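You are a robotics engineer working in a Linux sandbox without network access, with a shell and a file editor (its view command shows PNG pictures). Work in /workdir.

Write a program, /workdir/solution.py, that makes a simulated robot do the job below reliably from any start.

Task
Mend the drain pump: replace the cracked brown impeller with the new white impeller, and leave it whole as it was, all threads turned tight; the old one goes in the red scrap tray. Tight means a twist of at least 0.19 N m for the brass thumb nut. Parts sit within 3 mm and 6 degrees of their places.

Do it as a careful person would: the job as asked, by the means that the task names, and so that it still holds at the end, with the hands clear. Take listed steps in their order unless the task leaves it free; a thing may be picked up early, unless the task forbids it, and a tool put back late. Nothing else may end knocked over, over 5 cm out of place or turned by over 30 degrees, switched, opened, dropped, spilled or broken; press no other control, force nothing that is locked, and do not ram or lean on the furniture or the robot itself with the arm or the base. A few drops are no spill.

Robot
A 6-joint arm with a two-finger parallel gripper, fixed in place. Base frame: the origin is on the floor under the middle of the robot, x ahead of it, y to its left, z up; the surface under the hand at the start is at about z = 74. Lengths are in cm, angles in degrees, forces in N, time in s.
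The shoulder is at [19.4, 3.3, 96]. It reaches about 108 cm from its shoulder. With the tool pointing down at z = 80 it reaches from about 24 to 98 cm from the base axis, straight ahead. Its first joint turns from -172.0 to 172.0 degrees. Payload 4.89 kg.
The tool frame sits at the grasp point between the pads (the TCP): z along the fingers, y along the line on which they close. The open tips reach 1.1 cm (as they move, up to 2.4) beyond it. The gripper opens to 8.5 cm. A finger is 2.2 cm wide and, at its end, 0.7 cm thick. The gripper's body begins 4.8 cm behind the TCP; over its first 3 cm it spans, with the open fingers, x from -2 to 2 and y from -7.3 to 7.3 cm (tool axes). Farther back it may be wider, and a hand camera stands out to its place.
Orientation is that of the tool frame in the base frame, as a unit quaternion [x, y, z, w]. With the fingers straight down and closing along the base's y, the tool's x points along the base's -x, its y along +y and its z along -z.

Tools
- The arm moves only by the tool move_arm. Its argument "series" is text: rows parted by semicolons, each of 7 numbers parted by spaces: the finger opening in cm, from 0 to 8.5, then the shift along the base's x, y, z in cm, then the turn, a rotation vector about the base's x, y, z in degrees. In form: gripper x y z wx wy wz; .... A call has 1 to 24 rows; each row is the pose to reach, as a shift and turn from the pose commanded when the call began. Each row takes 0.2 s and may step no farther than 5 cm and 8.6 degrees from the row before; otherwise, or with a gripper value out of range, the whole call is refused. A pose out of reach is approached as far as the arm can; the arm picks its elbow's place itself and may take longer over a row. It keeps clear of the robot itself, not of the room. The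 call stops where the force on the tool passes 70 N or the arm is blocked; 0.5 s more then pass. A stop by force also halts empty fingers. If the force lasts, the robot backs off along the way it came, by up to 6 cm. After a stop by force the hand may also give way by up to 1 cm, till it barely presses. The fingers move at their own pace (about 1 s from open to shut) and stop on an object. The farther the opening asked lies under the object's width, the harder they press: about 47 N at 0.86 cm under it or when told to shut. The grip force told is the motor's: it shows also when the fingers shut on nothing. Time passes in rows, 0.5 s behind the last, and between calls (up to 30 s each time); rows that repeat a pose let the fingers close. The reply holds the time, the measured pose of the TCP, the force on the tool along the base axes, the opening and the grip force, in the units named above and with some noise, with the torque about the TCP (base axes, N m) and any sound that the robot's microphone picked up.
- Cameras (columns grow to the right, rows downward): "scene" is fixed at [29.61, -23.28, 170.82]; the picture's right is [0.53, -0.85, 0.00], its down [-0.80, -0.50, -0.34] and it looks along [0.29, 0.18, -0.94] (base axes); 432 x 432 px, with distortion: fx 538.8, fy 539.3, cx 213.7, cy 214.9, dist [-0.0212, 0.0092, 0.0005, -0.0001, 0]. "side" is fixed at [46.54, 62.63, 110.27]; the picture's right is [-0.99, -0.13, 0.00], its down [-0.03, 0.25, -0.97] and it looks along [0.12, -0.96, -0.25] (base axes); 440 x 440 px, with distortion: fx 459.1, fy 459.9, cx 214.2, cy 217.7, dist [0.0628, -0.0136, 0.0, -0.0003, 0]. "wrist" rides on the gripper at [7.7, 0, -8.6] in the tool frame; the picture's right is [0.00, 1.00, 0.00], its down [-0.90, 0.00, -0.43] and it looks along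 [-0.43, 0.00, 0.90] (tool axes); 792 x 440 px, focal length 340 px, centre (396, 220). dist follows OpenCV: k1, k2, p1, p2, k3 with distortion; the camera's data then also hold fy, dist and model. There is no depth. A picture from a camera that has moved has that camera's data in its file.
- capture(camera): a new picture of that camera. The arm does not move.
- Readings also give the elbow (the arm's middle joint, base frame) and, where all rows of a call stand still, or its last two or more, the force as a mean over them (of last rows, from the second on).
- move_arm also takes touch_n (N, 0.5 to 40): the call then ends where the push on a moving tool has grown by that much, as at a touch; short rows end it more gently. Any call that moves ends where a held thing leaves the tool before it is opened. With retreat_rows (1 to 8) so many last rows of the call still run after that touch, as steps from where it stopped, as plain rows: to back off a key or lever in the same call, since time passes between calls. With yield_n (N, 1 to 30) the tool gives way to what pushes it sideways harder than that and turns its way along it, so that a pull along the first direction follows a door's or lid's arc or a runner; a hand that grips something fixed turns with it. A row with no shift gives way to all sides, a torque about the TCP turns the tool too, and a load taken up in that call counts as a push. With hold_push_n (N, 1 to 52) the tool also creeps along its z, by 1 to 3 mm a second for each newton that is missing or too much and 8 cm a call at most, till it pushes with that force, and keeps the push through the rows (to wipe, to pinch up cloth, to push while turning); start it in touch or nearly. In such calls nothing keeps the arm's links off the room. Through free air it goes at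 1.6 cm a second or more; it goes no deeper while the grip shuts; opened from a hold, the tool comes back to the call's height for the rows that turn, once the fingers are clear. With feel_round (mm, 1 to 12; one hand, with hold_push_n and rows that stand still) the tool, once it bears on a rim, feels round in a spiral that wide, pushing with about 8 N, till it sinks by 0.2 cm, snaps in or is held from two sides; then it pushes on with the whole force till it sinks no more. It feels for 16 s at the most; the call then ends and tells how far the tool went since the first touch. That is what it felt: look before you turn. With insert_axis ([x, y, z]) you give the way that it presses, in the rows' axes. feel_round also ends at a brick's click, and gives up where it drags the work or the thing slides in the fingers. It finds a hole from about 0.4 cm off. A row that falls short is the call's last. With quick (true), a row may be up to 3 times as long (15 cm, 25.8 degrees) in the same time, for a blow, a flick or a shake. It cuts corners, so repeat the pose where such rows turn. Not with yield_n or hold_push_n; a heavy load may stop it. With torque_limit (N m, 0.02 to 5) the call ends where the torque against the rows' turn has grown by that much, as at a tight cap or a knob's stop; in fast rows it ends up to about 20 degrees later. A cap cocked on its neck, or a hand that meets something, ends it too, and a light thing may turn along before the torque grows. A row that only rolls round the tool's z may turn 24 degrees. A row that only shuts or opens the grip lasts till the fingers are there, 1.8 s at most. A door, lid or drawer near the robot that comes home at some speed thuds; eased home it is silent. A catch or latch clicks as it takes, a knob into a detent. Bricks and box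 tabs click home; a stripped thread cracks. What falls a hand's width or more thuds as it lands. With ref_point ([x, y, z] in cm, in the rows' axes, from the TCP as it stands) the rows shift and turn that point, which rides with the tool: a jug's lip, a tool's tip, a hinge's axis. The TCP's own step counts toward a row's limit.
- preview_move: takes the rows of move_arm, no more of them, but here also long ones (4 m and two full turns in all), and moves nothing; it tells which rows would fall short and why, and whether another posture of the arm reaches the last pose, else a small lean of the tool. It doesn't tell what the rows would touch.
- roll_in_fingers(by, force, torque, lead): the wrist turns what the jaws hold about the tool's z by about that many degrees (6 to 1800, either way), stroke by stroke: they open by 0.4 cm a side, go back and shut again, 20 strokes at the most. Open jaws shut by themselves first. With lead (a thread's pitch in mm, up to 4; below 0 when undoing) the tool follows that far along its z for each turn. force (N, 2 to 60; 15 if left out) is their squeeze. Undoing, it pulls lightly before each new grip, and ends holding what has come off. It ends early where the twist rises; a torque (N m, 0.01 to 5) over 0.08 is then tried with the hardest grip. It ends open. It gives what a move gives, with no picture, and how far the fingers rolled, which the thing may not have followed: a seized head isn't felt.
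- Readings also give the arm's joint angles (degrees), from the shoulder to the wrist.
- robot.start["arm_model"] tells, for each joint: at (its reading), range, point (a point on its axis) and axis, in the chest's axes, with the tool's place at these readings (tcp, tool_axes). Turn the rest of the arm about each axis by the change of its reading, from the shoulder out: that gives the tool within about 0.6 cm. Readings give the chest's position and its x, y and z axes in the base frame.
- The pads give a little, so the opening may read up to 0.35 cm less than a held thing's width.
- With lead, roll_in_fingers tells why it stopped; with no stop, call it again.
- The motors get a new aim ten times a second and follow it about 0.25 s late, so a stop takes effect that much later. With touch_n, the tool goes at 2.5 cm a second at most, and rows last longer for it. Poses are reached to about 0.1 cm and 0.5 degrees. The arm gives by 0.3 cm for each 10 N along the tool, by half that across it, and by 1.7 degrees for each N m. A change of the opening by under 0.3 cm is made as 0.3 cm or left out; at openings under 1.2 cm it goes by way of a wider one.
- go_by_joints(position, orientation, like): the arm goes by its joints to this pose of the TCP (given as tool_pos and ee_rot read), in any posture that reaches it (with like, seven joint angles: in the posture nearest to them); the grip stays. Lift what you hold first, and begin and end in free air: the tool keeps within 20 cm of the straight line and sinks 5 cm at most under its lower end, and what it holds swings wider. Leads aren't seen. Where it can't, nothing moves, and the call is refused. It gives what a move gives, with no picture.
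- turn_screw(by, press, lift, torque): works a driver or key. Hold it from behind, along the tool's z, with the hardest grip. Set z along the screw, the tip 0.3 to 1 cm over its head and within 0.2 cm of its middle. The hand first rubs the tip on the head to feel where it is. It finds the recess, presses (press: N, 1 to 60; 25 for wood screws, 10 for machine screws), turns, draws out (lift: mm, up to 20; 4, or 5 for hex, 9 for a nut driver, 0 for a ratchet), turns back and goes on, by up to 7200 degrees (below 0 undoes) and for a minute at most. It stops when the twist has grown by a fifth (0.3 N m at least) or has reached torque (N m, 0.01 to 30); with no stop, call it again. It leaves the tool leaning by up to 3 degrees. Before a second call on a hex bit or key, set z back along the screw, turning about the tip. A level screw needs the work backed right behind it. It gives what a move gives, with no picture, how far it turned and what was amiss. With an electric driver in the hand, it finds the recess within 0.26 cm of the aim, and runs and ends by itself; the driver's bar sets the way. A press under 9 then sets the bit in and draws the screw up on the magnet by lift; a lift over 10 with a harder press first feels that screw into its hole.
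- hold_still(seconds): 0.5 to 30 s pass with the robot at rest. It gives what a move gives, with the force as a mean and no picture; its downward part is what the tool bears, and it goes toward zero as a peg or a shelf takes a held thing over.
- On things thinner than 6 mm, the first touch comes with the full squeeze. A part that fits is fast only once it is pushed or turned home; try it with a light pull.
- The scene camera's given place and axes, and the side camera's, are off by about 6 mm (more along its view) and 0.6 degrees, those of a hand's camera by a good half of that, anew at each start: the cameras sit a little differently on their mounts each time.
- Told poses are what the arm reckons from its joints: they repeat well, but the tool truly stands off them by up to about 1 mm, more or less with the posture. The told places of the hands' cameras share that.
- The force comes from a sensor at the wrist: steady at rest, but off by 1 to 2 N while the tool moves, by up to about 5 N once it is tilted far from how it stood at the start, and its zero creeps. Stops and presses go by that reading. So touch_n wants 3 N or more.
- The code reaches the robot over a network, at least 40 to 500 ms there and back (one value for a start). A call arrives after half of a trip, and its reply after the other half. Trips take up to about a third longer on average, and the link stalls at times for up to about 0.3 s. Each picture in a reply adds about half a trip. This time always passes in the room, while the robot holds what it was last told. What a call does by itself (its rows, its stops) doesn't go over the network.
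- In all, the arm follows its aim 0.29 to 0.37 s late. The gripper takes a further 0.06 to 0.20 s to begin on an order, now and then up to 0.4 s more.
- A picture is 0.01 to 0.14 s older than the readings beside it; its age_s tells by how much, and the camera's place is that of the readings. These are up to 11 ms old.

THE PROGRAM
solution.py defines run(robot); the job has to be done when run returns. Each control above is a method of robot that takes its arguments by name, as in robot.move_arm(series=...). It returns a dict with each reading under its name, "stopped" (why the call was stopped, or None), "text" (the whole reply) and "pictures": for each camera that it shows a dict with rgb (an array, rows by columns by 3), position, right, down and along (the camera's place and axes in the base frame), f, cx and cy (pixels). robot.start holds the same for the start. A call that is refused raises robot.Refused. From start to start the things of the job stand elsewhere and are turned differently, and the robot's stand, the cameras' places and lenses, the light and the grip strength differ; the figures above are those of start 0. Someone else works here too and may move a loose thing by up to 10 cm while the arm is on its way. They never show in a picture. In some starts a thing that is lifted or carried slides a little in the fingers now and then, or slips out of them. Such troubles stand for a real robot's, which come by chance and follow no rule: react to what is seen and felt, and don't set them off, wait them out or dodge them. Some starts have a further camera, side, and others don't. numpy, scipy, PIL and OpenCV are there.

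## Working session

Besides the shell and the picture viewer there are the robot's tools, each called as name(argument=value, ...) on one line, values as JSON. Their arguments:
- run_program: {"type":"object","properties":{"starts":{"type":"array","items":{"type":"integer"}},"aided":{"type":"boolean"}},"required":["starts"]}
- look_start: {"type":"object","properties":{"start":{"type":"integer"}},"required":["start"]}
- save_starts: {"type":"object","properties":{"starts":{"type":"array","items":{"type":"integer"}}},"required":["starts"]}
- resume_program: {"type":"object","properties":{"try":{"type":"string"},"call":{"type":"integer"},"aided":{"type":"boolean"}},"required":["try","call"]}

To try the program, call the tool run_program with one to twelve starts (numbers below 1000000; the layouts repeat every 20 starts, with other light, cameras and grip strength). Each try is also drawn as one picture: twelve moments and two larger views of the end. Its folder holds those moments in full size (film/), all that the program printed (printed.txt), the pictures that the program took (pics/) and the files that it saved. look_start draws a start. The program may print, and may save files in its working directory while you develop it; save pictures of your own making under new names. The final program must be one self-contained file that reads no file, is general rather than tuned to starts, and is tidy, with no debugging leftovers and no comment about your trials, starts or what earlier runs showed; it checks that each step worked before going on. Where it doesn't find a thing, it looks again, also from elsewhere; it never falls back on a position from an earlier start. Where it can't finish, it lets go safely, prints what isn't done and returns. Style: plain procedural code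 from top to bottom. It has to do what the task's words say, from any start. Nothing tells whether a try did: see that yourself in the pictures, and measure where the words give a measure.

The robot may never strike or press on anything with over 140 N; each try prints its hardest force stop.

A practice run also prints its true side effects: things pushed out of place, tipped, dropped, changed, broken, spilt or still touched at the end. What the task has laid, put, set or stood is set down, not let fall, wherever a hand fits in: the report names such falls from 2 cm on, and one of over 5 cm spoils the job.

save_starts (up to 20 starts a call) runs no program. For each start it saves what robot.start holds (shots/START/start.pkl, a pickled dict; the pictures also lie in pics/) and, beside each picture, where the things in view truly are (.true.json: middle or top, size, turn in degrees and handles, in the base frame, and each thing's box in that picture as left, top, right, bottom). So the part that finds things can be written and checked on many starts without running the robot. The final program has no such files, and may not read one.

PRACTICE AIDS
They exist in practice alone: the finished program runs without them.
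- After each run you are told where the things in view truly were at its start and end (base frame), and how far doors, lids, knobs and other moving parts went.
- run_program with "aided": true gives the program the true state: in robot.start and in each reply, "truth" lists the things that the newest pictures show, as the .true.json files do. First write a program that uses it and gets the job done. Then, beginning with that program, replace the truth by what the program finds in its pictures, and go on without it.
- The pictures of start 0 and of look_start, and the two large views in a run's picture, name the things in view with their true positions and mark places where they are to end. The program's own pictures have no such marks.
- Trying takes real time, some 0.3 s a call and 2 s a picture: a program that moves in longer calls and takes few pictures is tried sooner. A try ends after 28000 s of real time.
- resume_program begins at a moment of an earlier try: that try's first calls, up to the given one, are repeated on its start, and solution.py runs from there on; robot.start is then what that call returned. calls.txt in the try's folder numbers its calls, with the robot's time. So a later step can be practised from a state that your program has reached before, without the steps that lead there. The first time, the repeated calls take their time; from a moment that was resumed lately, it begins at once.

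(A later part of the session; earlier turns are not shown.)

```bash
cd /workdir/dev && cat p1_model.py p2_vision.py
```

```text
"""Replace the impeller of the drain pump. Lengths are in cm, angles in degrees.

A pose is a pair (place of the middle of a part's underside, 3 x 3 rotation).
A heading is the level direction that points from the wrist camera to the fingers.
"""
from contextlib import suppress
from itertools import permutations

import cv2
import numpy as np
from scipy.optimize import least_squares
from scipy.spatial import KDTree
from scipy.spatial.transform import Rotation as Rot

# ---------------------------------------------------------------- shapes

UP = np.array([0.0, 0.0, 1.0])
DECK = 6.0  # the pump's deck over the table; the next four count from the deck
BORE_FLOOR, EAR_TOP, NUT_TOP, SPOUT_TOP = -3.2, 4.0, 5.6, 6.8
STUDS = np.array([[0, 5.11, 0], [-4.63, -2.155, 0], [4.63, -2.155, 0]])
STUD_TOP, TRAY_FLOOR, TRAY_RIM = 5.0, 0.4, 3.5
PITCH = 0.1  # of the nuts' thread
TIGHT = 0.33  # N m, as the wrist feels it: well over what is asked, for the thread's friction
BASE = np.array([6.0, 0.0])  # the axis of the arm's first joint
REACH = 88.5  # of the wrist, from that axis
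HIGH = 31.0  # over the table: the TCP's height for looking around, above all that stands there


def ring(radius, z, count, at=(0, 0), facing=0, half=180, sign=0):
    """Points of a round edge. Rows hold place, outward normal, tangent and
    contrast (1: brighter outside, -1: darker outside, 0: either)."""
    a = np.radians(facing + half * ((2 * np.arange(count) + 1) / count - 1))
    c, s, one = np.cos(a), np.sin(a), np.ones(count)
    return np.column_stack([at[0] + radius * c, at[1] + radius * s, z * one,
                            c, s, 0 * one, -s, c, 0 * one, sign * one])


def rod(start, end, radius, colour):
    """A solid cylinder, with points on both of its rims."""
    start, end = np.array(start, float), np.array(end, float)
    length = np.linalg.norm(end - start)
    axis = (end - start) / length
    rim = Rot.align_vectors([axis], [UP])[0].apply(ring(radius, 0, 20)[:, :3])
    return dict(start=start, axis=axis, length=length, radius=radius, colour=colour,
                rims=np.vstack([start + rim, end + rim]))


def post(low, high, radius, colour, at=(0, 0)):
    return rod([at[0], at[1], low], [at[0], at[1], high], radius, colour)


def impeller(colour):
    return dict(
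        colour=colour, height=6.1, radius=2.0, round=True, fit=0.5,
        solids=[post(0, 3.3, 0.9, 'dark'), post(3.3, 3.55, 2.0, colour),
                post(3.55, 5.0, 1.4, colour), post(5.0, 6.1, 0.6, colour)],
        edges=np.vstack([ring(2.03, 3.42, 80), ring(0.48, 6.08, 24), ring(0.92, 0, 60, sign=1)]),
        rests=[(72, 0)], waist=(3.5, 4.0), width=1.2, open=3.0, shut=0.0, grip=7.52)


# rests: (tilt, roll) in which a fallen part may lie; waist: (height, width) by which it is
# then taken; width, open, shut, grip: the usual hold from above, with the TCP's height.
NUT = dict(
    colour='brass', height=1.6, radius=1.3, round=True, fit=0.7,
    solids=[post(0, 1.6, 1.23, 'brass')], edges=ring(0.31, 1.6, 40, sign=1),
    rests=[(90, 0)], waist=(0.8, 2.5), width=2.5, open=4.5, shut=1.6, grip=2.65)
STRAINER = dict(
    colour='blue', height=3.4, radius=2.65, round=True, fit=0.6,
    solids=[post(0, 3.4, 2.6, 'blue')],
    edges=np.vstack([ring(2.63, 3.45, 80), ring(2.33, 3.45, 80), ring(2.61, 0, 80)]),
    rests=[(90, 0)], waist=(1.7, 5.25), width=5.25, open=6.8, shut=5.0, grip=3.9)
HOUSING = dict(
    colour='grey', height=SPOUT_TOP, radius=7.0, round=False, fit=0.5,
    solids=[post(0, EAR_TOP, 3.45, 'grey'), post(EAR_TOP, SPOUT_TOP, 1.45, 'grey'),
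            rod([0, -3, 2], [0, -7.3, 2], 1.1, 'grey')]
    + [post(3.4, EAR_TOP, 1.1, 'grey', stud * share) for stud in STUDS for share in (0.75, 1)],
    edges=np.vstack([ring(1.175, SPOUT_TOP, 40, sign=1), ring(3.5, EAR_TOP, 50)]
                    + [ring(0.37, EAR_TOP, 24, stud, sign=1) for stud in STUDS]
                    + [ring(1.11, EAR_TOP, 24, stud, facing, 70)
                       for stud, facing in zip(STUDS, (90, 205, -25))]),
    rests=[(tilt, roll) for tilt in (84, 130) for roll in (-32, 90, 212)],
    waist=(5.6, 3.0), width=3.0, open=5.0, shut=1.5, grip=6.8)
CLOSED_PUMP = dict(
    solids=HOUSING['solids'] + [post(3.3, NUT_TOP, 1.4, 'brass', stud) for stud in STUDS],
    edges=np.vstack([ring(1.175, 6.82, 40, sign=1), ring(1.45, 6.73, 40),
                     ring(6.37, -0.05, 120, sign=1)]
                    + [ring(0.305, NUT_TOP, 24, stud, sign=1) for stud in STUDS]))

S = {}  # what is known at present


def wrap(angle):
    return (angle + 180) % 360 - 180


def turned(yaw, tilt=0, roll=0):
    return Rot.from_euler('ZYZ', [yaw, tilt, roll], degrees=True).as_matrix()


def direction(vector):
    return np.degrees(np.arctan2(vector[1], vector[0]))


def tilt_of(pose):
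    return np.degrees(np.arccos(np.clip(pose[1][2, 2], -1, 1)))


def placed(points, pose):
    return np.asarray(points, float) @ pose[1].T + pose[0]


def apart(a, b):
    return float(np.hypot(a[0] - b[0], a[1] - b[1]))


def middle_of(part, pose):
    return placed(part['height'] / 2 * UP, pose)


def resting(part, level, x, y, yaw, tilt=0, roll=0):
    """The pose of a part that rests on a level with its middle over x, y."""
    axes = turned(yaw, tilt, roll)
    lowest = min((solid['rims'] @ axes[2]).min() for solid in part['solids'])
    middle = axes[:, 2] * part['height'] / 2
    return np.array([x - middle[0], y - middle[1], level - lowest]), axes


# ---------------------------------------------------------------- seeing

def eye(view, mount=None):
    """Axes and place of a view's camera, corrected for how it sits on its mount."""
    mount = S['mount'] if mount is None else mount
    twist = cv2.Rodrigues(np.radians(mount[3:]))[0]
    return twist @ view['axes'], view['place'] + mount[:3] @ view['axes']


def project(view, points, mount=None):
    axes, place = eye(view, mount)
    q = (np.asarray(points, float) - place) @ axes.T
    return q[..., :2] / np.maximum(q[..., 2:], 0.5) * view['f'] + view['centre']


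def on_level(view, pixels, z):
    axes, place = eye(view)
    flat = (np.asarray(pixels, float) - view['centre']) / view['f']
    rays = flat @ axes[:2] + axes[2]
    return place + rays * (z - place[2]) / np.minimum(rays[..., 2:], -0.05)


def sample(image, pixels):
    pixels = pixels.astype(np.float32)
    return cv2.remap(image, pixels[..., 0], pixels[..., 1], cv2.INTER_LINEAR)


def outlines(mask):
    return cv2.findContours(mask.astype(np.uint8), cv2.RETR_EXTERNAL, cv2.CHAIN_APPROX_NONE)[0]


def fill_hull(image, pixels, value):
    hull = cv2.convexHull(np.round(np.clip(pixels, -3000, 3000) * 16).astype(np.int32))
    cv2.fillConvexPoly(image, hull, value, cv2.LINE_8, 4)


def filled(mask):
    """The mask with each of its patches made convex."""
    out = np.zeros(mask.shape, np.uint8)
    for outline in outlines(cv2.morphologyEx(mask.astype(np.uint8), cv2.MORPH_CLOSE, None)):
        fill_hull(out, outline, 1)
    return out


def colours(rgb):
    """Masks of the colours that matter, judged against the table around each pixel."""
    logs = np.log(cv2.GaussianBlur(rgb, (0, 0), 0.9) + 4)
    tone = np.dstack([logs[..., 1], logs[..., 0] - logs[..., 1], logs[..., 2] - logs[..., 1]])
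    coarse = tone[4::8, 4::8]
    beige = (coarse[..., 0] > 4.2) & (coarse[..., 1] < 0.3) & (abs(coarse[..., 2] + 0.3) < 0.25)
    usual = np.median(coarse[beige] if beige.any() else coarse.reshape(-1, 3), axis=0)
    table = np.zeros_like(coarse) + usual
    for _ in range(3):
        like = (beige & (abs(coarse - table)[..., 1:].max(axis=2) < 0.05)).astype(np.float32)
        weight = cv2.GaussianBlur(like, (0, 0), 6)[..., None]
        table = (cv2.GaussianBlur(coarse * like[..., None], (0, 0), 6) + 0.01 * usual) / (weight + 0.01)
    light, red, blue = cv2.split(tone - cv2.resize(table, tone.shape[1::-1]))
    cool = blue - 0.6 * red
    brass = (blue < -0.3) & (blue < -2.0 * red)
    grey = (cool > 0.08) & (cool < 0.5)
    return dict(brass=filled(brass), blue=filled(cool > 0.55), grey=grey,
                white=grey & (light > -0.6), dark=light < -0.9, red=(red > 0.55) & (blue > -0.25),
                brown=(red > 0.15) & (red < 0.55) & (blue < -0.06) & ~brass,
                table=(cool < 0.08) & (cool > -0.16) & (light > -0.9))


def finger_reach(gap):
    """How far the finger tips stand out beyond the TCP."""
    return 2.37 - 1.27 * (gap / 8.5) ** 2.6


def make_view(picture, reading=None):
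    """A picture made ready for measuring; with a reading, the fingers are masked out."""
    rgb = picture['rgb'].astype(np.float32)
    view = dict(axes=np.array([picture['right'], picture['down'], picture['along']]),
                place=np.array(picture['position']), f=picture['f'],
                centre=np.array([picture['cx'], picture['cy']]),
                smooth=cv2.GaussianBlur(rgb, (0, 0), 0.6), clear=np.ones(rgb.shape[:2], np.uint8))
    if reading:
        half, tip = reading['finger_gap'] / 2, finger_reach(reading['finger_gap'])
        tool = np.array(reading['tool_pos']), Rot.from_quat(reading['ee_rot']).as_matrix()
        finger = np.array([[x * wide, y, z] for x in (-1, 1) for wide, y, z in (
            (1.15, half, tip), (1.15, half + 0.9, tip), (1.2, half, -6), (1.5, half + 3.2, -4.5))])
        for side in (1, -1):
            fill_hull(view['clear'], project(view, placed(finger * [1, side, 1], tool)), 0)
    for name, mask in colours(rgb).items():
        view[name] = mask.astype(np.float32) * view['clear']
    return view


def overlap(view, part, pose):
    """How well the part's silhouette covers its colour in the picture, from 0 to 1.
    On the table, a silhouette counts for less without table around it."""
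    place = eye(view)[1]
    rims = placed([solid['rims'] for solid in part['solids']], pose)
    pixels = project(view, rims)
    band = int(min(view['f'] / np.linalg.norm(pose[0] - place), 30)) + 1
    low = np.floor(pixels.min(axis=(0, 1))).astype(int) - band
    high = np.ceil(pixels.max(axis=(0, 1))).astype(int) + band
    size = np.array(view['clear'].shape[::-1])
    if (low < -2 * band).any() or (high > size + 2 * band).any():
        return 0.0
    low, high = np.maximum(low, 0), np.minimum(high, size)
    crop = np.s_[low[1]:high[1], low[0]:high[0]]
    labels = np.zeros((high - low)[::-1], np.uint8)
    names = sorted({solid['colour'] for solid in part['solids']})
    for k in np.argsort(-np.linalg.norm(rims.mean(axis=1) - place, axis=1)):
        fill_hull(labels, pixels[k] - low, 1 + names.index(part['solids'][k]['colour']))
    inside = labels > 0
    around = (cv2.dilate(labels, np.ones((2 * band + 1,) * 2, np.uint8)) > 0) & ~inside
    matched = sum(view[name][crop][labels == k + 1].sum() for k, name in enumerate(names))
    area = inside.sum() - 0.6 * (view['clear'][crop][inside] == 0).sum()
    spill = sum(view[name][crop][around].sum() for name in names)
    ground = view['table'][crop][around].sum() / (view['clear'][crop][around].sum() + 1)
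    on_table = rims[..., 2].min() < S['table'] + 0.2
    return float(matched / (area + spill + 1) * (min(1, 0.4 + ground) if on_table else 1))


def climb(score, start, steps, halvings):
    """Pattern search for the highest score; entries with a step of zero stay."""
    best, steps = np.array(start, float), np.array(steps, float)
    top = score(best)
    for _ in range(halvings):
        for _ in range(8):
            before = top
            for move in np.vstack([np.diag(steps), -np.diag(steps)]):
                if move.any() and (value := score(best + move)) > top:
                    best, top = best + move, value
            if top == before:
                break
        steps /= 2
    return top, best


def match(view, part, spot, level):
    """The overlap and the resting pose near a spot that explains the picture best."""
    def score(x):
        return overlap(view, part, resting(part, level, *x))

    def best_of(starts, keep, steps):
        starts = sorted(starts, key=score, reverse=True)[:keep]
        return max((climb(score, start, steps, 4) for start in starts), key=lambda fit: fit[0])

    x, y = spot[:2]
    yaws = [0] if part['round'] else range(0, 360, 15)
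    top, best = best_of([(x, y, yaw, 0, 0) for yaw in yaws], 3,
                        [0.6, 0.6, 0 if part['round'] else 8, 0, 0])
    pose = resting(part, level, *best)
    if top > 0.7:
        fitted, share = fit_edges(view, part, pose)
        if share > part['fit']:
            return top, fitted
    if top > 0.3:
        other, lying = best_of([(x, y, yaw, *rest) for yaw in range(0, 360, 30)
                                for rest in part['rests']], 4, [0.6, 0.6, 15, 0, 0])
        if other > top:
            return other, resting(part, level, *lying)
    return top, pose


def spots_of(view, part, level, middle, span):
    """Places around a middle where a patch of the part's colour and size shows."""
    ticks = np.arange(-span, span + 0.01, 0.25)
    x, y = np.meshgrid(middle[0] + ticks, middle[1] + ticks)
    grid = np.dstack([x, y, np.full_like(x, level + 0.55 * part['height'])])
    flat = sample(view[part['colour']], project(view, grid))
    size = 4 * min(part['radius'], 4.5)
    lump = cv2.GaussianBlur(flat, (0, 0), 0.55 * size) - cv2.GaussianBlur(flat, (0, 0), 1.4 * size)
    peaks = (lump > 0.22) & (lump == cv2.dilate(lump, np.ones((11, 11), np.uint8)))
    return grid[peaks][np.argsort(-lump[peaks])][:8]


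def edge_hits(view, part, pose, reach):
    """The picture's edges within reach (pixels) of the part's visible edge points.
    Returns these points, where they were found, the normals and how many were sought."""
    edges = part['edges']
    rays = (eye(view)[1] - pose[0]) @ pose[1] - edges[:, :3]
    rays /= np.linalg.norm(rays, axis=1, keepdims=True)
    probes = edges[:, :3] + np.linspace(0.15, 8, 60)[:, None, None] * rays
    seen = np.ones(len(edges), bool)
    for solid in part['solids']:
        along = (probes - solid['start']) @ solid['axis']
        across = ((probes - solid['start']) ** 2).sum(axis=2) - along ** 2
        seen &= ~((along > 0.03) & (along < solid['length'] - 0.03)
                  & (across < (solid['radius'] - 0.03) ** 2)).any(axis=0)
    pixels = project(view, placed(edges[:, :3], pose))
    seen &= sample(cv2.erode(view['clear'], np.ones((5, 5), np.uint8)), pixels[None])[0] > 0
    edges, pixels = edges[seen], pixels[seen]
    if not len(edges):
        return edges[:, :3], pixels, pixels, 1
    outward, tangent = (project(view, placed(edges[:, :3] + 0.01 * edges[:, k:k + 3], pose)) - pixels
                        for k in (3, 6))
    normals = tangent[:, ::-1] * [1, -1] / np.linalg.norm(tangent, axis=1, keepdims=True)
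    normals *= np.sign((outward * normals).sum(axis=1, keepdims=True))
    steps = np.arange(-reach - 0.75, reach + 0.8, 0.25)
    profile = sample(view['smooth'], pixels[:, None] + steps[:, None] * normals[:, None])
    change, steps = profile[:, 6:] - profile[:, :-6], steps[3:-3]
    light = change.mean(axis=2)
    strength = np.hypot(np.where(light * edges[:, 9:] < 0, 0, light),
                        np.linalg.norm(change - light[..., None], axis=2))
    peak = (strength * (1 - 0.4 * (steps / reach) ** 2)).argmax(axis=1)
    top = strength[np.arange(len(peak)), peak]
    weights = np.maximum(strength - 0.7 * top[:, None], 0) * (abs(steps - steps[peak, None]) < 1.3)
    found = pixels + (weights @ steps / (weights.sum(axis=1) + 1e-9))[:, None] * normals
    good = (top > 5) & (peak > 0) & (peak < len(steps) - 1)
    return edges[good, :3], found[good], normals[good], len(edges)


def fit_edges(view, part, pose, tilt=0.0, rise=0.0):
    """Refine a nearly upright pose; tilt and rise tell how far these may be off, too.
    Also returns the share of the part's edges that fit."""
    slack = np.array([1, 1, rise, tilt, tilt, 0 if part['round'] else 10])
    pivot = pose[1][:, 2] * part['height'] / 2

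    def moved(x):
        twist = cv2.Rodrigues(np.radians(x[3:] * slack[3:]))[0]
        return pose[0] + x[:3] * slack[:3] + pivot - twist @ pivot, twist @ pose[1]

    def misses(x):
        return ((project(view, placed(points, moved(x))) - found) * normals).sum(axis=1)

    x = np.zeros(6)
    for reach in (4, 3, 2, 1.5):
        points, found, normals, sought = edge_hits(view, part, moved(x), reach)
        if len(points) < 12:
            return pose, 0.0
        x = least_squares(lambda x: np.r_[misses(x), 0.5 * x], x, loss='cauchy', f_scale=reach / 4).x
    return moved(x), float((abs(misses(x)) < 0.7).sum() / sought)


def spokes_on_top(view, pose):
    """The strainer's pose, turned over if its spokes show at the other end."""
    def spokes(z):
        circles = placed([ring(radius, z, 96)[:, :3] for radius in (1.0, 1.4, 1.8, 2.1)], pose)
        shades = sample(view['smooth'], project(view, circles)) @ [-1, 0, 1]
        return abs(np.fft.rfft(shades.mean(axis=0))[12])

    if spokes(STRAINER['height']) >= spokes(0):
        return pose
    return placed(STRAINER['height'] * UP, pose), pose[1] @ turned(0, 180)


def tray_middle(view):
    """The middle of the red tray's floor, or None unless the whole tray shows."""
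    for outline in sorted(outlines(view['red']), key=cv2.contourArea, reverse=True)[:4]:
        rim = on_level(view, outline[:, 0], S['table'] + TRAY_RIM - 1)[:, :2]
        middle, sides, _ = cv2.minAreaRect(rim.astype(np.float32))
        if 9 < min(sides) < 12.5 and 12 < max(sides) < 16:
            return np.array([*middle, S['table'] + TRAY_FLOOR])
    return None


def brass_patches(view):
    """Pixel middles of the brass patches that are about as large as a nut on the pump."""
    patches = []
    for outline in outlines(view['brass']):
        if len(outline) > 12:
            flat = on_level(view, outline[:, 0], S['table'] + DECK + EAR_TOP)[:, :2]
            if 2.5 < cv2.contourArea(flat.astype(np.float32)) < 13:
                moments = cv2.moments(outline)
                patches.append(np.array([moments['m10'], moments['m01']]) / moments['m00'])
    return np.array(patches).reshape(-1, 2)


def pump_guesses(view):
    """Pump poses that put the studs on three brass patches, best first."""
    nuts = on_level(view, brass_patches(view), S['table'] + DECK + EAR_TOP + 0.8) @ [1, 1j, 0]
    studs = STUDS @ [1, 1j, 0]
    shape = studs - studs.mean()
    guesses = []
    for three in map(np.array, permutations(nuts, 3)):
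        similar = np.vdot(shape, three - three.mean()) / np.vdot(shape, shape)
        miss = abs(three - three.mean() - similar * shape).max() + 2 * abs(abs(similar) - 1)
        if miss < 0.8:
            middle = three.mean() - similar * studs.mean()
            guesses.append((miss, [middle.real, middle.imag, np.angle(similar, deg=True)]))
    return [guess for _, guess in sorted(guesses)]


def calibrate(views, guess):
    """Fit the wrist camera's mount and the pump's pose to several views of the closed pump.
    Returns the share of the pump's edges that fit."""
    def pump(x):
        return np.array([x[6], x[7], S['table'] + DECK]), turned(x[8])

    def misses(x):
        return np.concatenate([((project(view, placed(points, pump(x)), x[:6]) - found) * normals).sum(axis=1)
                               for view, points, found, normals, _ in hits])

    def solve(x, scale):
        return least_squares(lambda x: np.r_[misses(x), 0.3 * x[:6]], x, loss='cauchy', f_scale=scale).x

    x = np.r_[S['mount'], guess]
    hits = []
    for view in views:
        patches = brass_patches(view)
        for nut in STUDS + (EAR_TOP + 0.8) * UP:
            gaps = np.linalg.norm(patches - project(view, placed(nut, pump(x))), axis=1)
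            if (gaps < 50).any():
                hits.append((view, [nut, nut], patches[gaps.argmin()], np.eye(2), 2))
    if len(hits) < 2 * len(views):
        return 0.0
    x = solve(solve(x, 20), 2)
    for reach in (3, 2, 1.5, 1.5):
        S['mount'] = x[:6]
        hits = [(view, *edge_hits(view, CLOSED_PUMP, pump(x), reach)) for view in views]
        x = solve(x, 0.4)
    S['mount'], S['pump'] = x[:6], pump(x)
    return float((abs(misses(x)) < 0.7).sum() / sum(hit[-1] for hit in hits))
```

```bash
cd /workdir/dev && cat p3_move.py p5_debug.py
```

```text
# ---------------------------------------------------------------- moving

def here():
    return np.array(S['now']['tool_pos'], float)


def wrist_angle():
    return S['now']['joint angles'][-1]


def aim(heading, lean=0):
    """The tool's orientation; with a lean its fingers point along the heading."""
    return Rot.from_euler('ZY', [heading, 180 - lean], degrees=True)


def bearing(place):
    """The heading at a place for which the last joint is in the middle of its range."""
    return direction(place[:2] - BASE) - np.degrees(np.arcsin(13.3 / max(apart(place, BASE), 15)))


def heading_now():
    about = S['now']['joint angles'][0] - wrist_angle()
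    closing = Rot.from_quat(S['now']['ee_rot']).apply([0, 1, 0])
    return about + wrap(direction(closing) - 90 - about)


def lean_now():
    fingers = Rot.from_quat(S['now']['ee_rot']).apply(UP) @ turned(heading_now())
    return np.degrees(np.arctan2(fingers[0], -fingers[2]))


def send(rows, **options):
    """Run rows of move_arm. True if the call was stopped."""
    series = '; '.join(' '.join(f'{value:.3f}' for value in row) for row in rows)
    S['now'] = S['robot'].move_arm(series=series, **options)
    S['opening'] = rows[-1][0]
    return bool(S['now']['stopped'])


def grip(opening):
    send([[opening, 0, 0, 0, 0, 0, 0]])


def wait(seconds):
    send([[S['opening'], 0, 0, 0, 0, 0, 0]] * round(seconds / 0.2))


def spin(angle, rise=0.0, opening=None, pace=23.5, **options):
    """Turn the upright tool about its axis, anticlockwise, after setting the fingers."""
    rows = [] if opening in (None, S['opening']) else [[opening, 0, 0, 0, 0, 0, 0]]
    count = int(np.clip(np.ceil(abs(angle) / pace), 1, 23))
    rows += [[S['opening'] if opening is None else opening, 0, 0, rise * share, 0, 0, angle * share]
             for share in np.arange(1, count + 1) / count]
    return send(rows, **options)


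def go(target, heading=None, lean=None, opening=None, step=4.0, **options):
    """Move the TCP to a target, curving round the robot. True if the move was stopped."""
    target = np.array(target, float)
    opening = S['opening'] if opening is None else opening
    lean = lean_now() if lean is None else lean
    lean = 0 if abs(lean) < 3 else lean
    heading = heading_now() if heading is None else heading
    heading = bearing(target) + np.clip(wrap(heading - bearing(target)), -172, 172)
    turn = heading - heading_now()
    if abs(turn) > 56 + 2 * np.linalg.norm(target - here()) and abs(lean) + abs(lean_now()) < 1:
        if spin(np.clip(turn, wrist_angle() - 170, wrist_angle() + 170)):
            return True
    first, last = (np.array([apart(place, BASE), direction(place[:2] - BASE), place[2], angle])
                   for place, angle in ((here(), heading_now()), (target, heading)))
    stance = Rot.from_euler('z', -first[3], degrees=True) * Rot.from_quat(S['now']['ee_rot'])
    tipping = (aim(0, lean) * stance.inv()).as_rotvec(degrees=True)
    change = last - first
    length = np.linalg.norm([change[0], np.radians(change[1]) * max(first[0], last[0]), change[2]])
    count = int(np.ceil(max(length / step, np.hypot(np.linalg.norm(tipping), change[3]) / 8, 1)))

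    def waypoint(k):
        radius, around, z, angle = first + change * k / count
        return (np.r_[BASE, z] + radius * turned(around)[:, 0], Rot.from_euler('z', angle, degrees=True)
                * Rot.from_rotvec(tipping * k / count, degrees=True) * stance)

    for begin in range(0, count, 24):
        origin, attitude = waypoint(begin)
        poses = [waypoint(k + 1) for k in range(begin, min(count, begin + 24))]
        if send([[opening, *(place - origin), *(axes * attitude.inv()).as_rotvec(degrees=True)]
                 for place, axes in poses], **options):
            return True
    return False


def settle(target, heading):
    """Bring the upright tool exactly to a pose close by."""
    for _ in range(4):
        askew = (aim(heading) * Rot.from_quat(S['now']['ee_rot']).inv()).magnitude()
        if np.linalg.norm(here() - target) < 0.03 and np.degrees(askew) < 0.25:
            return
        go(target, heading, 0)


def rise_to(z, step=4.0):
    return here()[2] < z - 0.3 and go([*here()[:2], z], step=step)


def travel(target, heading, lean=0, opening=None, over=15.0):
    """Go up, across at a height over the table that clears the pump, and down to a target."""
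    z = max(S['table'] + over + finger_reach(S['opening']), target[2])
    if apart(here(), target) < 1 and abs(wrap(heading - heading_now())) + abs(lean - lean_now()) < 5:
        z = max(here()[2], target[2])
    return (rise_to(z, 2.5) or go([*target[:2], z], heading, lean, opening)
            or z > target[2] + 0.1 and go(target, heading, lean, step=2.5))


def feel_down(depth, force=4):
    """Lower the tool slowly until it touches. True if it was stopped within the depth."""
    return go(here() - depth * UP, step=0.2, touch_n=force)


def look():
    S['now'] = S['robot'].capture(camera='wrist')
    return make_view(S['now']['pictures']['wrist'], S['now'])


def within(place, radius):
    """The place, or the nearest one that the arm reaches with ease up to that radius."""
    out = np.array(place[:2]) - BASE
    return BASE + out * np.clip(np.linalg.norm(out), 32, radius) / np.linalg.norm(out)


def look_over(place, swing=0):
    """A view from high above a place."""
    target = np.r_[within(place, 77), S['table'] + HIGH]
    if travel(target, direction(place[:2] - BASE) + swing, opening=None if S['held'] else 8.5):
        wait(1)
    return look()


# ---------------------------------------------------------------- room to work

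def beside_pump(x, y, z=0.0):
    return placed([x, y, z], S['pump'])


def usual_heading():
    """The heading that keeps the camera on the pump's outlet side."""
    return direction(S['pump'][1][:, 1])


def map_table(views):
    """Points on top of all that isn't seen to be bare table."""
    x, y = np.meshgrid(np.arange(-50, 51), np.arange(-40, 36))
    cells = placed(np.dstack([x, y, np.full(x.shape, -DECK)]), S['pump'])
    heights = np.where(np.hypot(x, y) < 12, DECK + SPOUT_TOP, HIGH - 4)
    for view in views:
        pixels = project(view, cells)
        heights[(sample(view['red'] + view['brown'], pixels) > 0.99) & (heights > 0)] = TRAY_RIM
        heights[sample(view['table'], pixels) > 0.99] = 0
    heights[np.hypot(x, y) < 7] = DECK + SPOUT_TOP
    S['fixed'] = (cells + heights[..., None] * UP)[heights > 0]


def obstacles(thing):
    """Points on top of everything but this thing."""
    return np.vstack([S['fixed']] + [placed(solid['rims'][::2], other['pose'])
                                     for other in S['things'] if other is not thing and other['pose']
                                     for solid in other['part']['solids']])


def awkwardness(tcp, heading, lean, opening, around):
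    """A cost for a pose of the hand that is close to the points around, or hard to reach."""
    half, tip = opening / 2, finger_reach(opening)
    hand = [[x, side * y, z] for side in (-1, 1) for x in (-1.2, 1.2)
            for y, z in ((half + 0.8, tip), (half + 2, -1.5), (half + 3.2, -4.5))]
    hand += [[x, y, -7] for x in (6, 10) for y in (-2.5, 2.5)]
    hand = np.vstack([hand] + [ring(4 - z / 20, z, 6)[:, :3] for z in (-8, -14, -20, -26)])
    hand = placed(hand, (tcp, aim(heading, lean).as_matrix()))
    gaps = np.hypot(hand[:, None, 0] - around[:, 0], hand[:, None, 1] - around[:, 1])
    gaps[around[:, 2] < hand[:, 2:] - 0.7] = np.inf
    wrist = tcp - 25 * aim(heading, lean).apply(UP)
    hard = not 28 < apart(wrist, BASE) < REACH or abs(wrap(heading - bearing(tcp))) > 160
    return float((np.maximum(3 - gaps.min(axis=1), 0) ** 2).sum() + 1000 * hard)


def free_spot(thing):
    """The place on the bare table nearest to where the thing is best put."""
    x, y = np.meshgrid(np.arange(-34, 35), np.arange(-24, 9))
    spots = placed(np.dstack([x, y, np.full(x.shape, -DECK)]), S['pump']).reshape(-1, 3)
    room = KDTree(obstacles(thing)[:, :2]).query(spots[:, :2])[0]
    radii = np.linalg.norm(spots[:, :2] - BASE, axis=1)
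    cost = (np.linalg.norm(spots - beside_pump(*thing['wish'], -DECK), axis=1)
            + 20 * np.maximum(thing['part']['radius'] + 4.5 - room, 0) + 1000 * (abs(radii - 58) > 22))
    return spots[cost.argmin()]




# ================= development only
import pickle, traceback, functools, time as _time
np.set_printoptions(precision=2, suppress=True, linewidth=200)
_log = open('log.txt', 'w'); _depth = [0]; _n = [0]
def _fmt(v):
    if isinstance(v, dict): return v.get('name', 'd')
    if isinstance(v, (float, np.floating)): return '%.2f' % v
    if isinstance(v, np.ndarray): return str(v) if v.size < 7 else 'A'
    if isinstance(v, tuple) and len(v) == 2 and getattr(v[1], 'shape', 0) == (3, 3): return 'P(%s t%.0f y%.1f)' % (v[0], tilt_of(v), direction(v[1][:, 0]))
    if isinstance(v, (tuple, list)): return '(' + ','.join(_fmt(x) for x in v[:45]) + ')'
    return str(v)
def note(tag, **kw):
    r = S['now']
    _log.write('%6.1f %s%s %s | %s F%s g%s/%s j%s%s\n' % (r.get('time', 0), ' ' * _depth[0], tag, ' '.join(k + '=' + _fmt(v) for k, v in kw.items()), r.get('tool_pos'), r.get('force'), r.get('finger_gap'), r.get('gripper_force'), round(r['joint angles'][-1]), ' STOP' if r.get('stopped') else '')); _log.flush()
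def _wrap(name, enter=True):
    f = globals()[name]
    def g(*a, **k):
        if enter: note('>' + name, a=a)
        _depth[0] += 1
        try: r = f(*a, **k)
        finally: _depth[0] -= 1
        note('<' + name, r=r, **({'pose': a[0]['pose']} if a and isinstance(a[0], dict) and 'pose' in a[0] else {}))
        return r
    globals()[name] = g
for _f in 'find_pump search stand_up park scrap install unscrew screw_on check_nut'.split(): _wrap(_f)
for _f in 'calibrate study take carry set_down offer start_thread sightings over_tray tray_middle'.split(): _wrap(_f, False)
_look = look
def look():
    v = _look(); _n[0] += 1
    pickle.dump(dict(pic=S['now']['pictures']['wrist'], r={k: x for k, x in S['now'].items() if k not in ('pictures', 'truth')}, mount=S['mount'], table=S['table'], pump=S.get('pump')), open('%03d_%d.pkl' % (_n[0], S['now'].get('time', 0)), 'wb'))
    return v
_send = send
def send(rows, **o):
    st = _send(rows, **o)
    if st and 'touch_n' not in o and 'torque_limit' not in o: note('STOPPED ' + S['now']['stopped'][:110])
    if S['now'].get('heard'): note('HEARD ' + str(S['now']['heard']))
    return st
_fit = fit_edges
def fit_edges(view, part, pose, *a):
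    r = _fit(view, part, pose, *a)
    if r[1] < part['fit']: note('lowfit', share=r[1], d=r[0][0] - pose[0], n=_n[0])
    return r
_map = map_table
def map_table(views):
    _map(views); note('map', table=S['table'], mount=S['mount'], pump=S['pump']); np.save('fixed.npy', (S['fixed'] - S['pump'][0]) @ S['pump'][1])
_run = run
def run(robot):
    try: _run(robot)
    except Exception: print(traceback.format_exc()[-900:])
    print('t', S['now'].get('time'))
```

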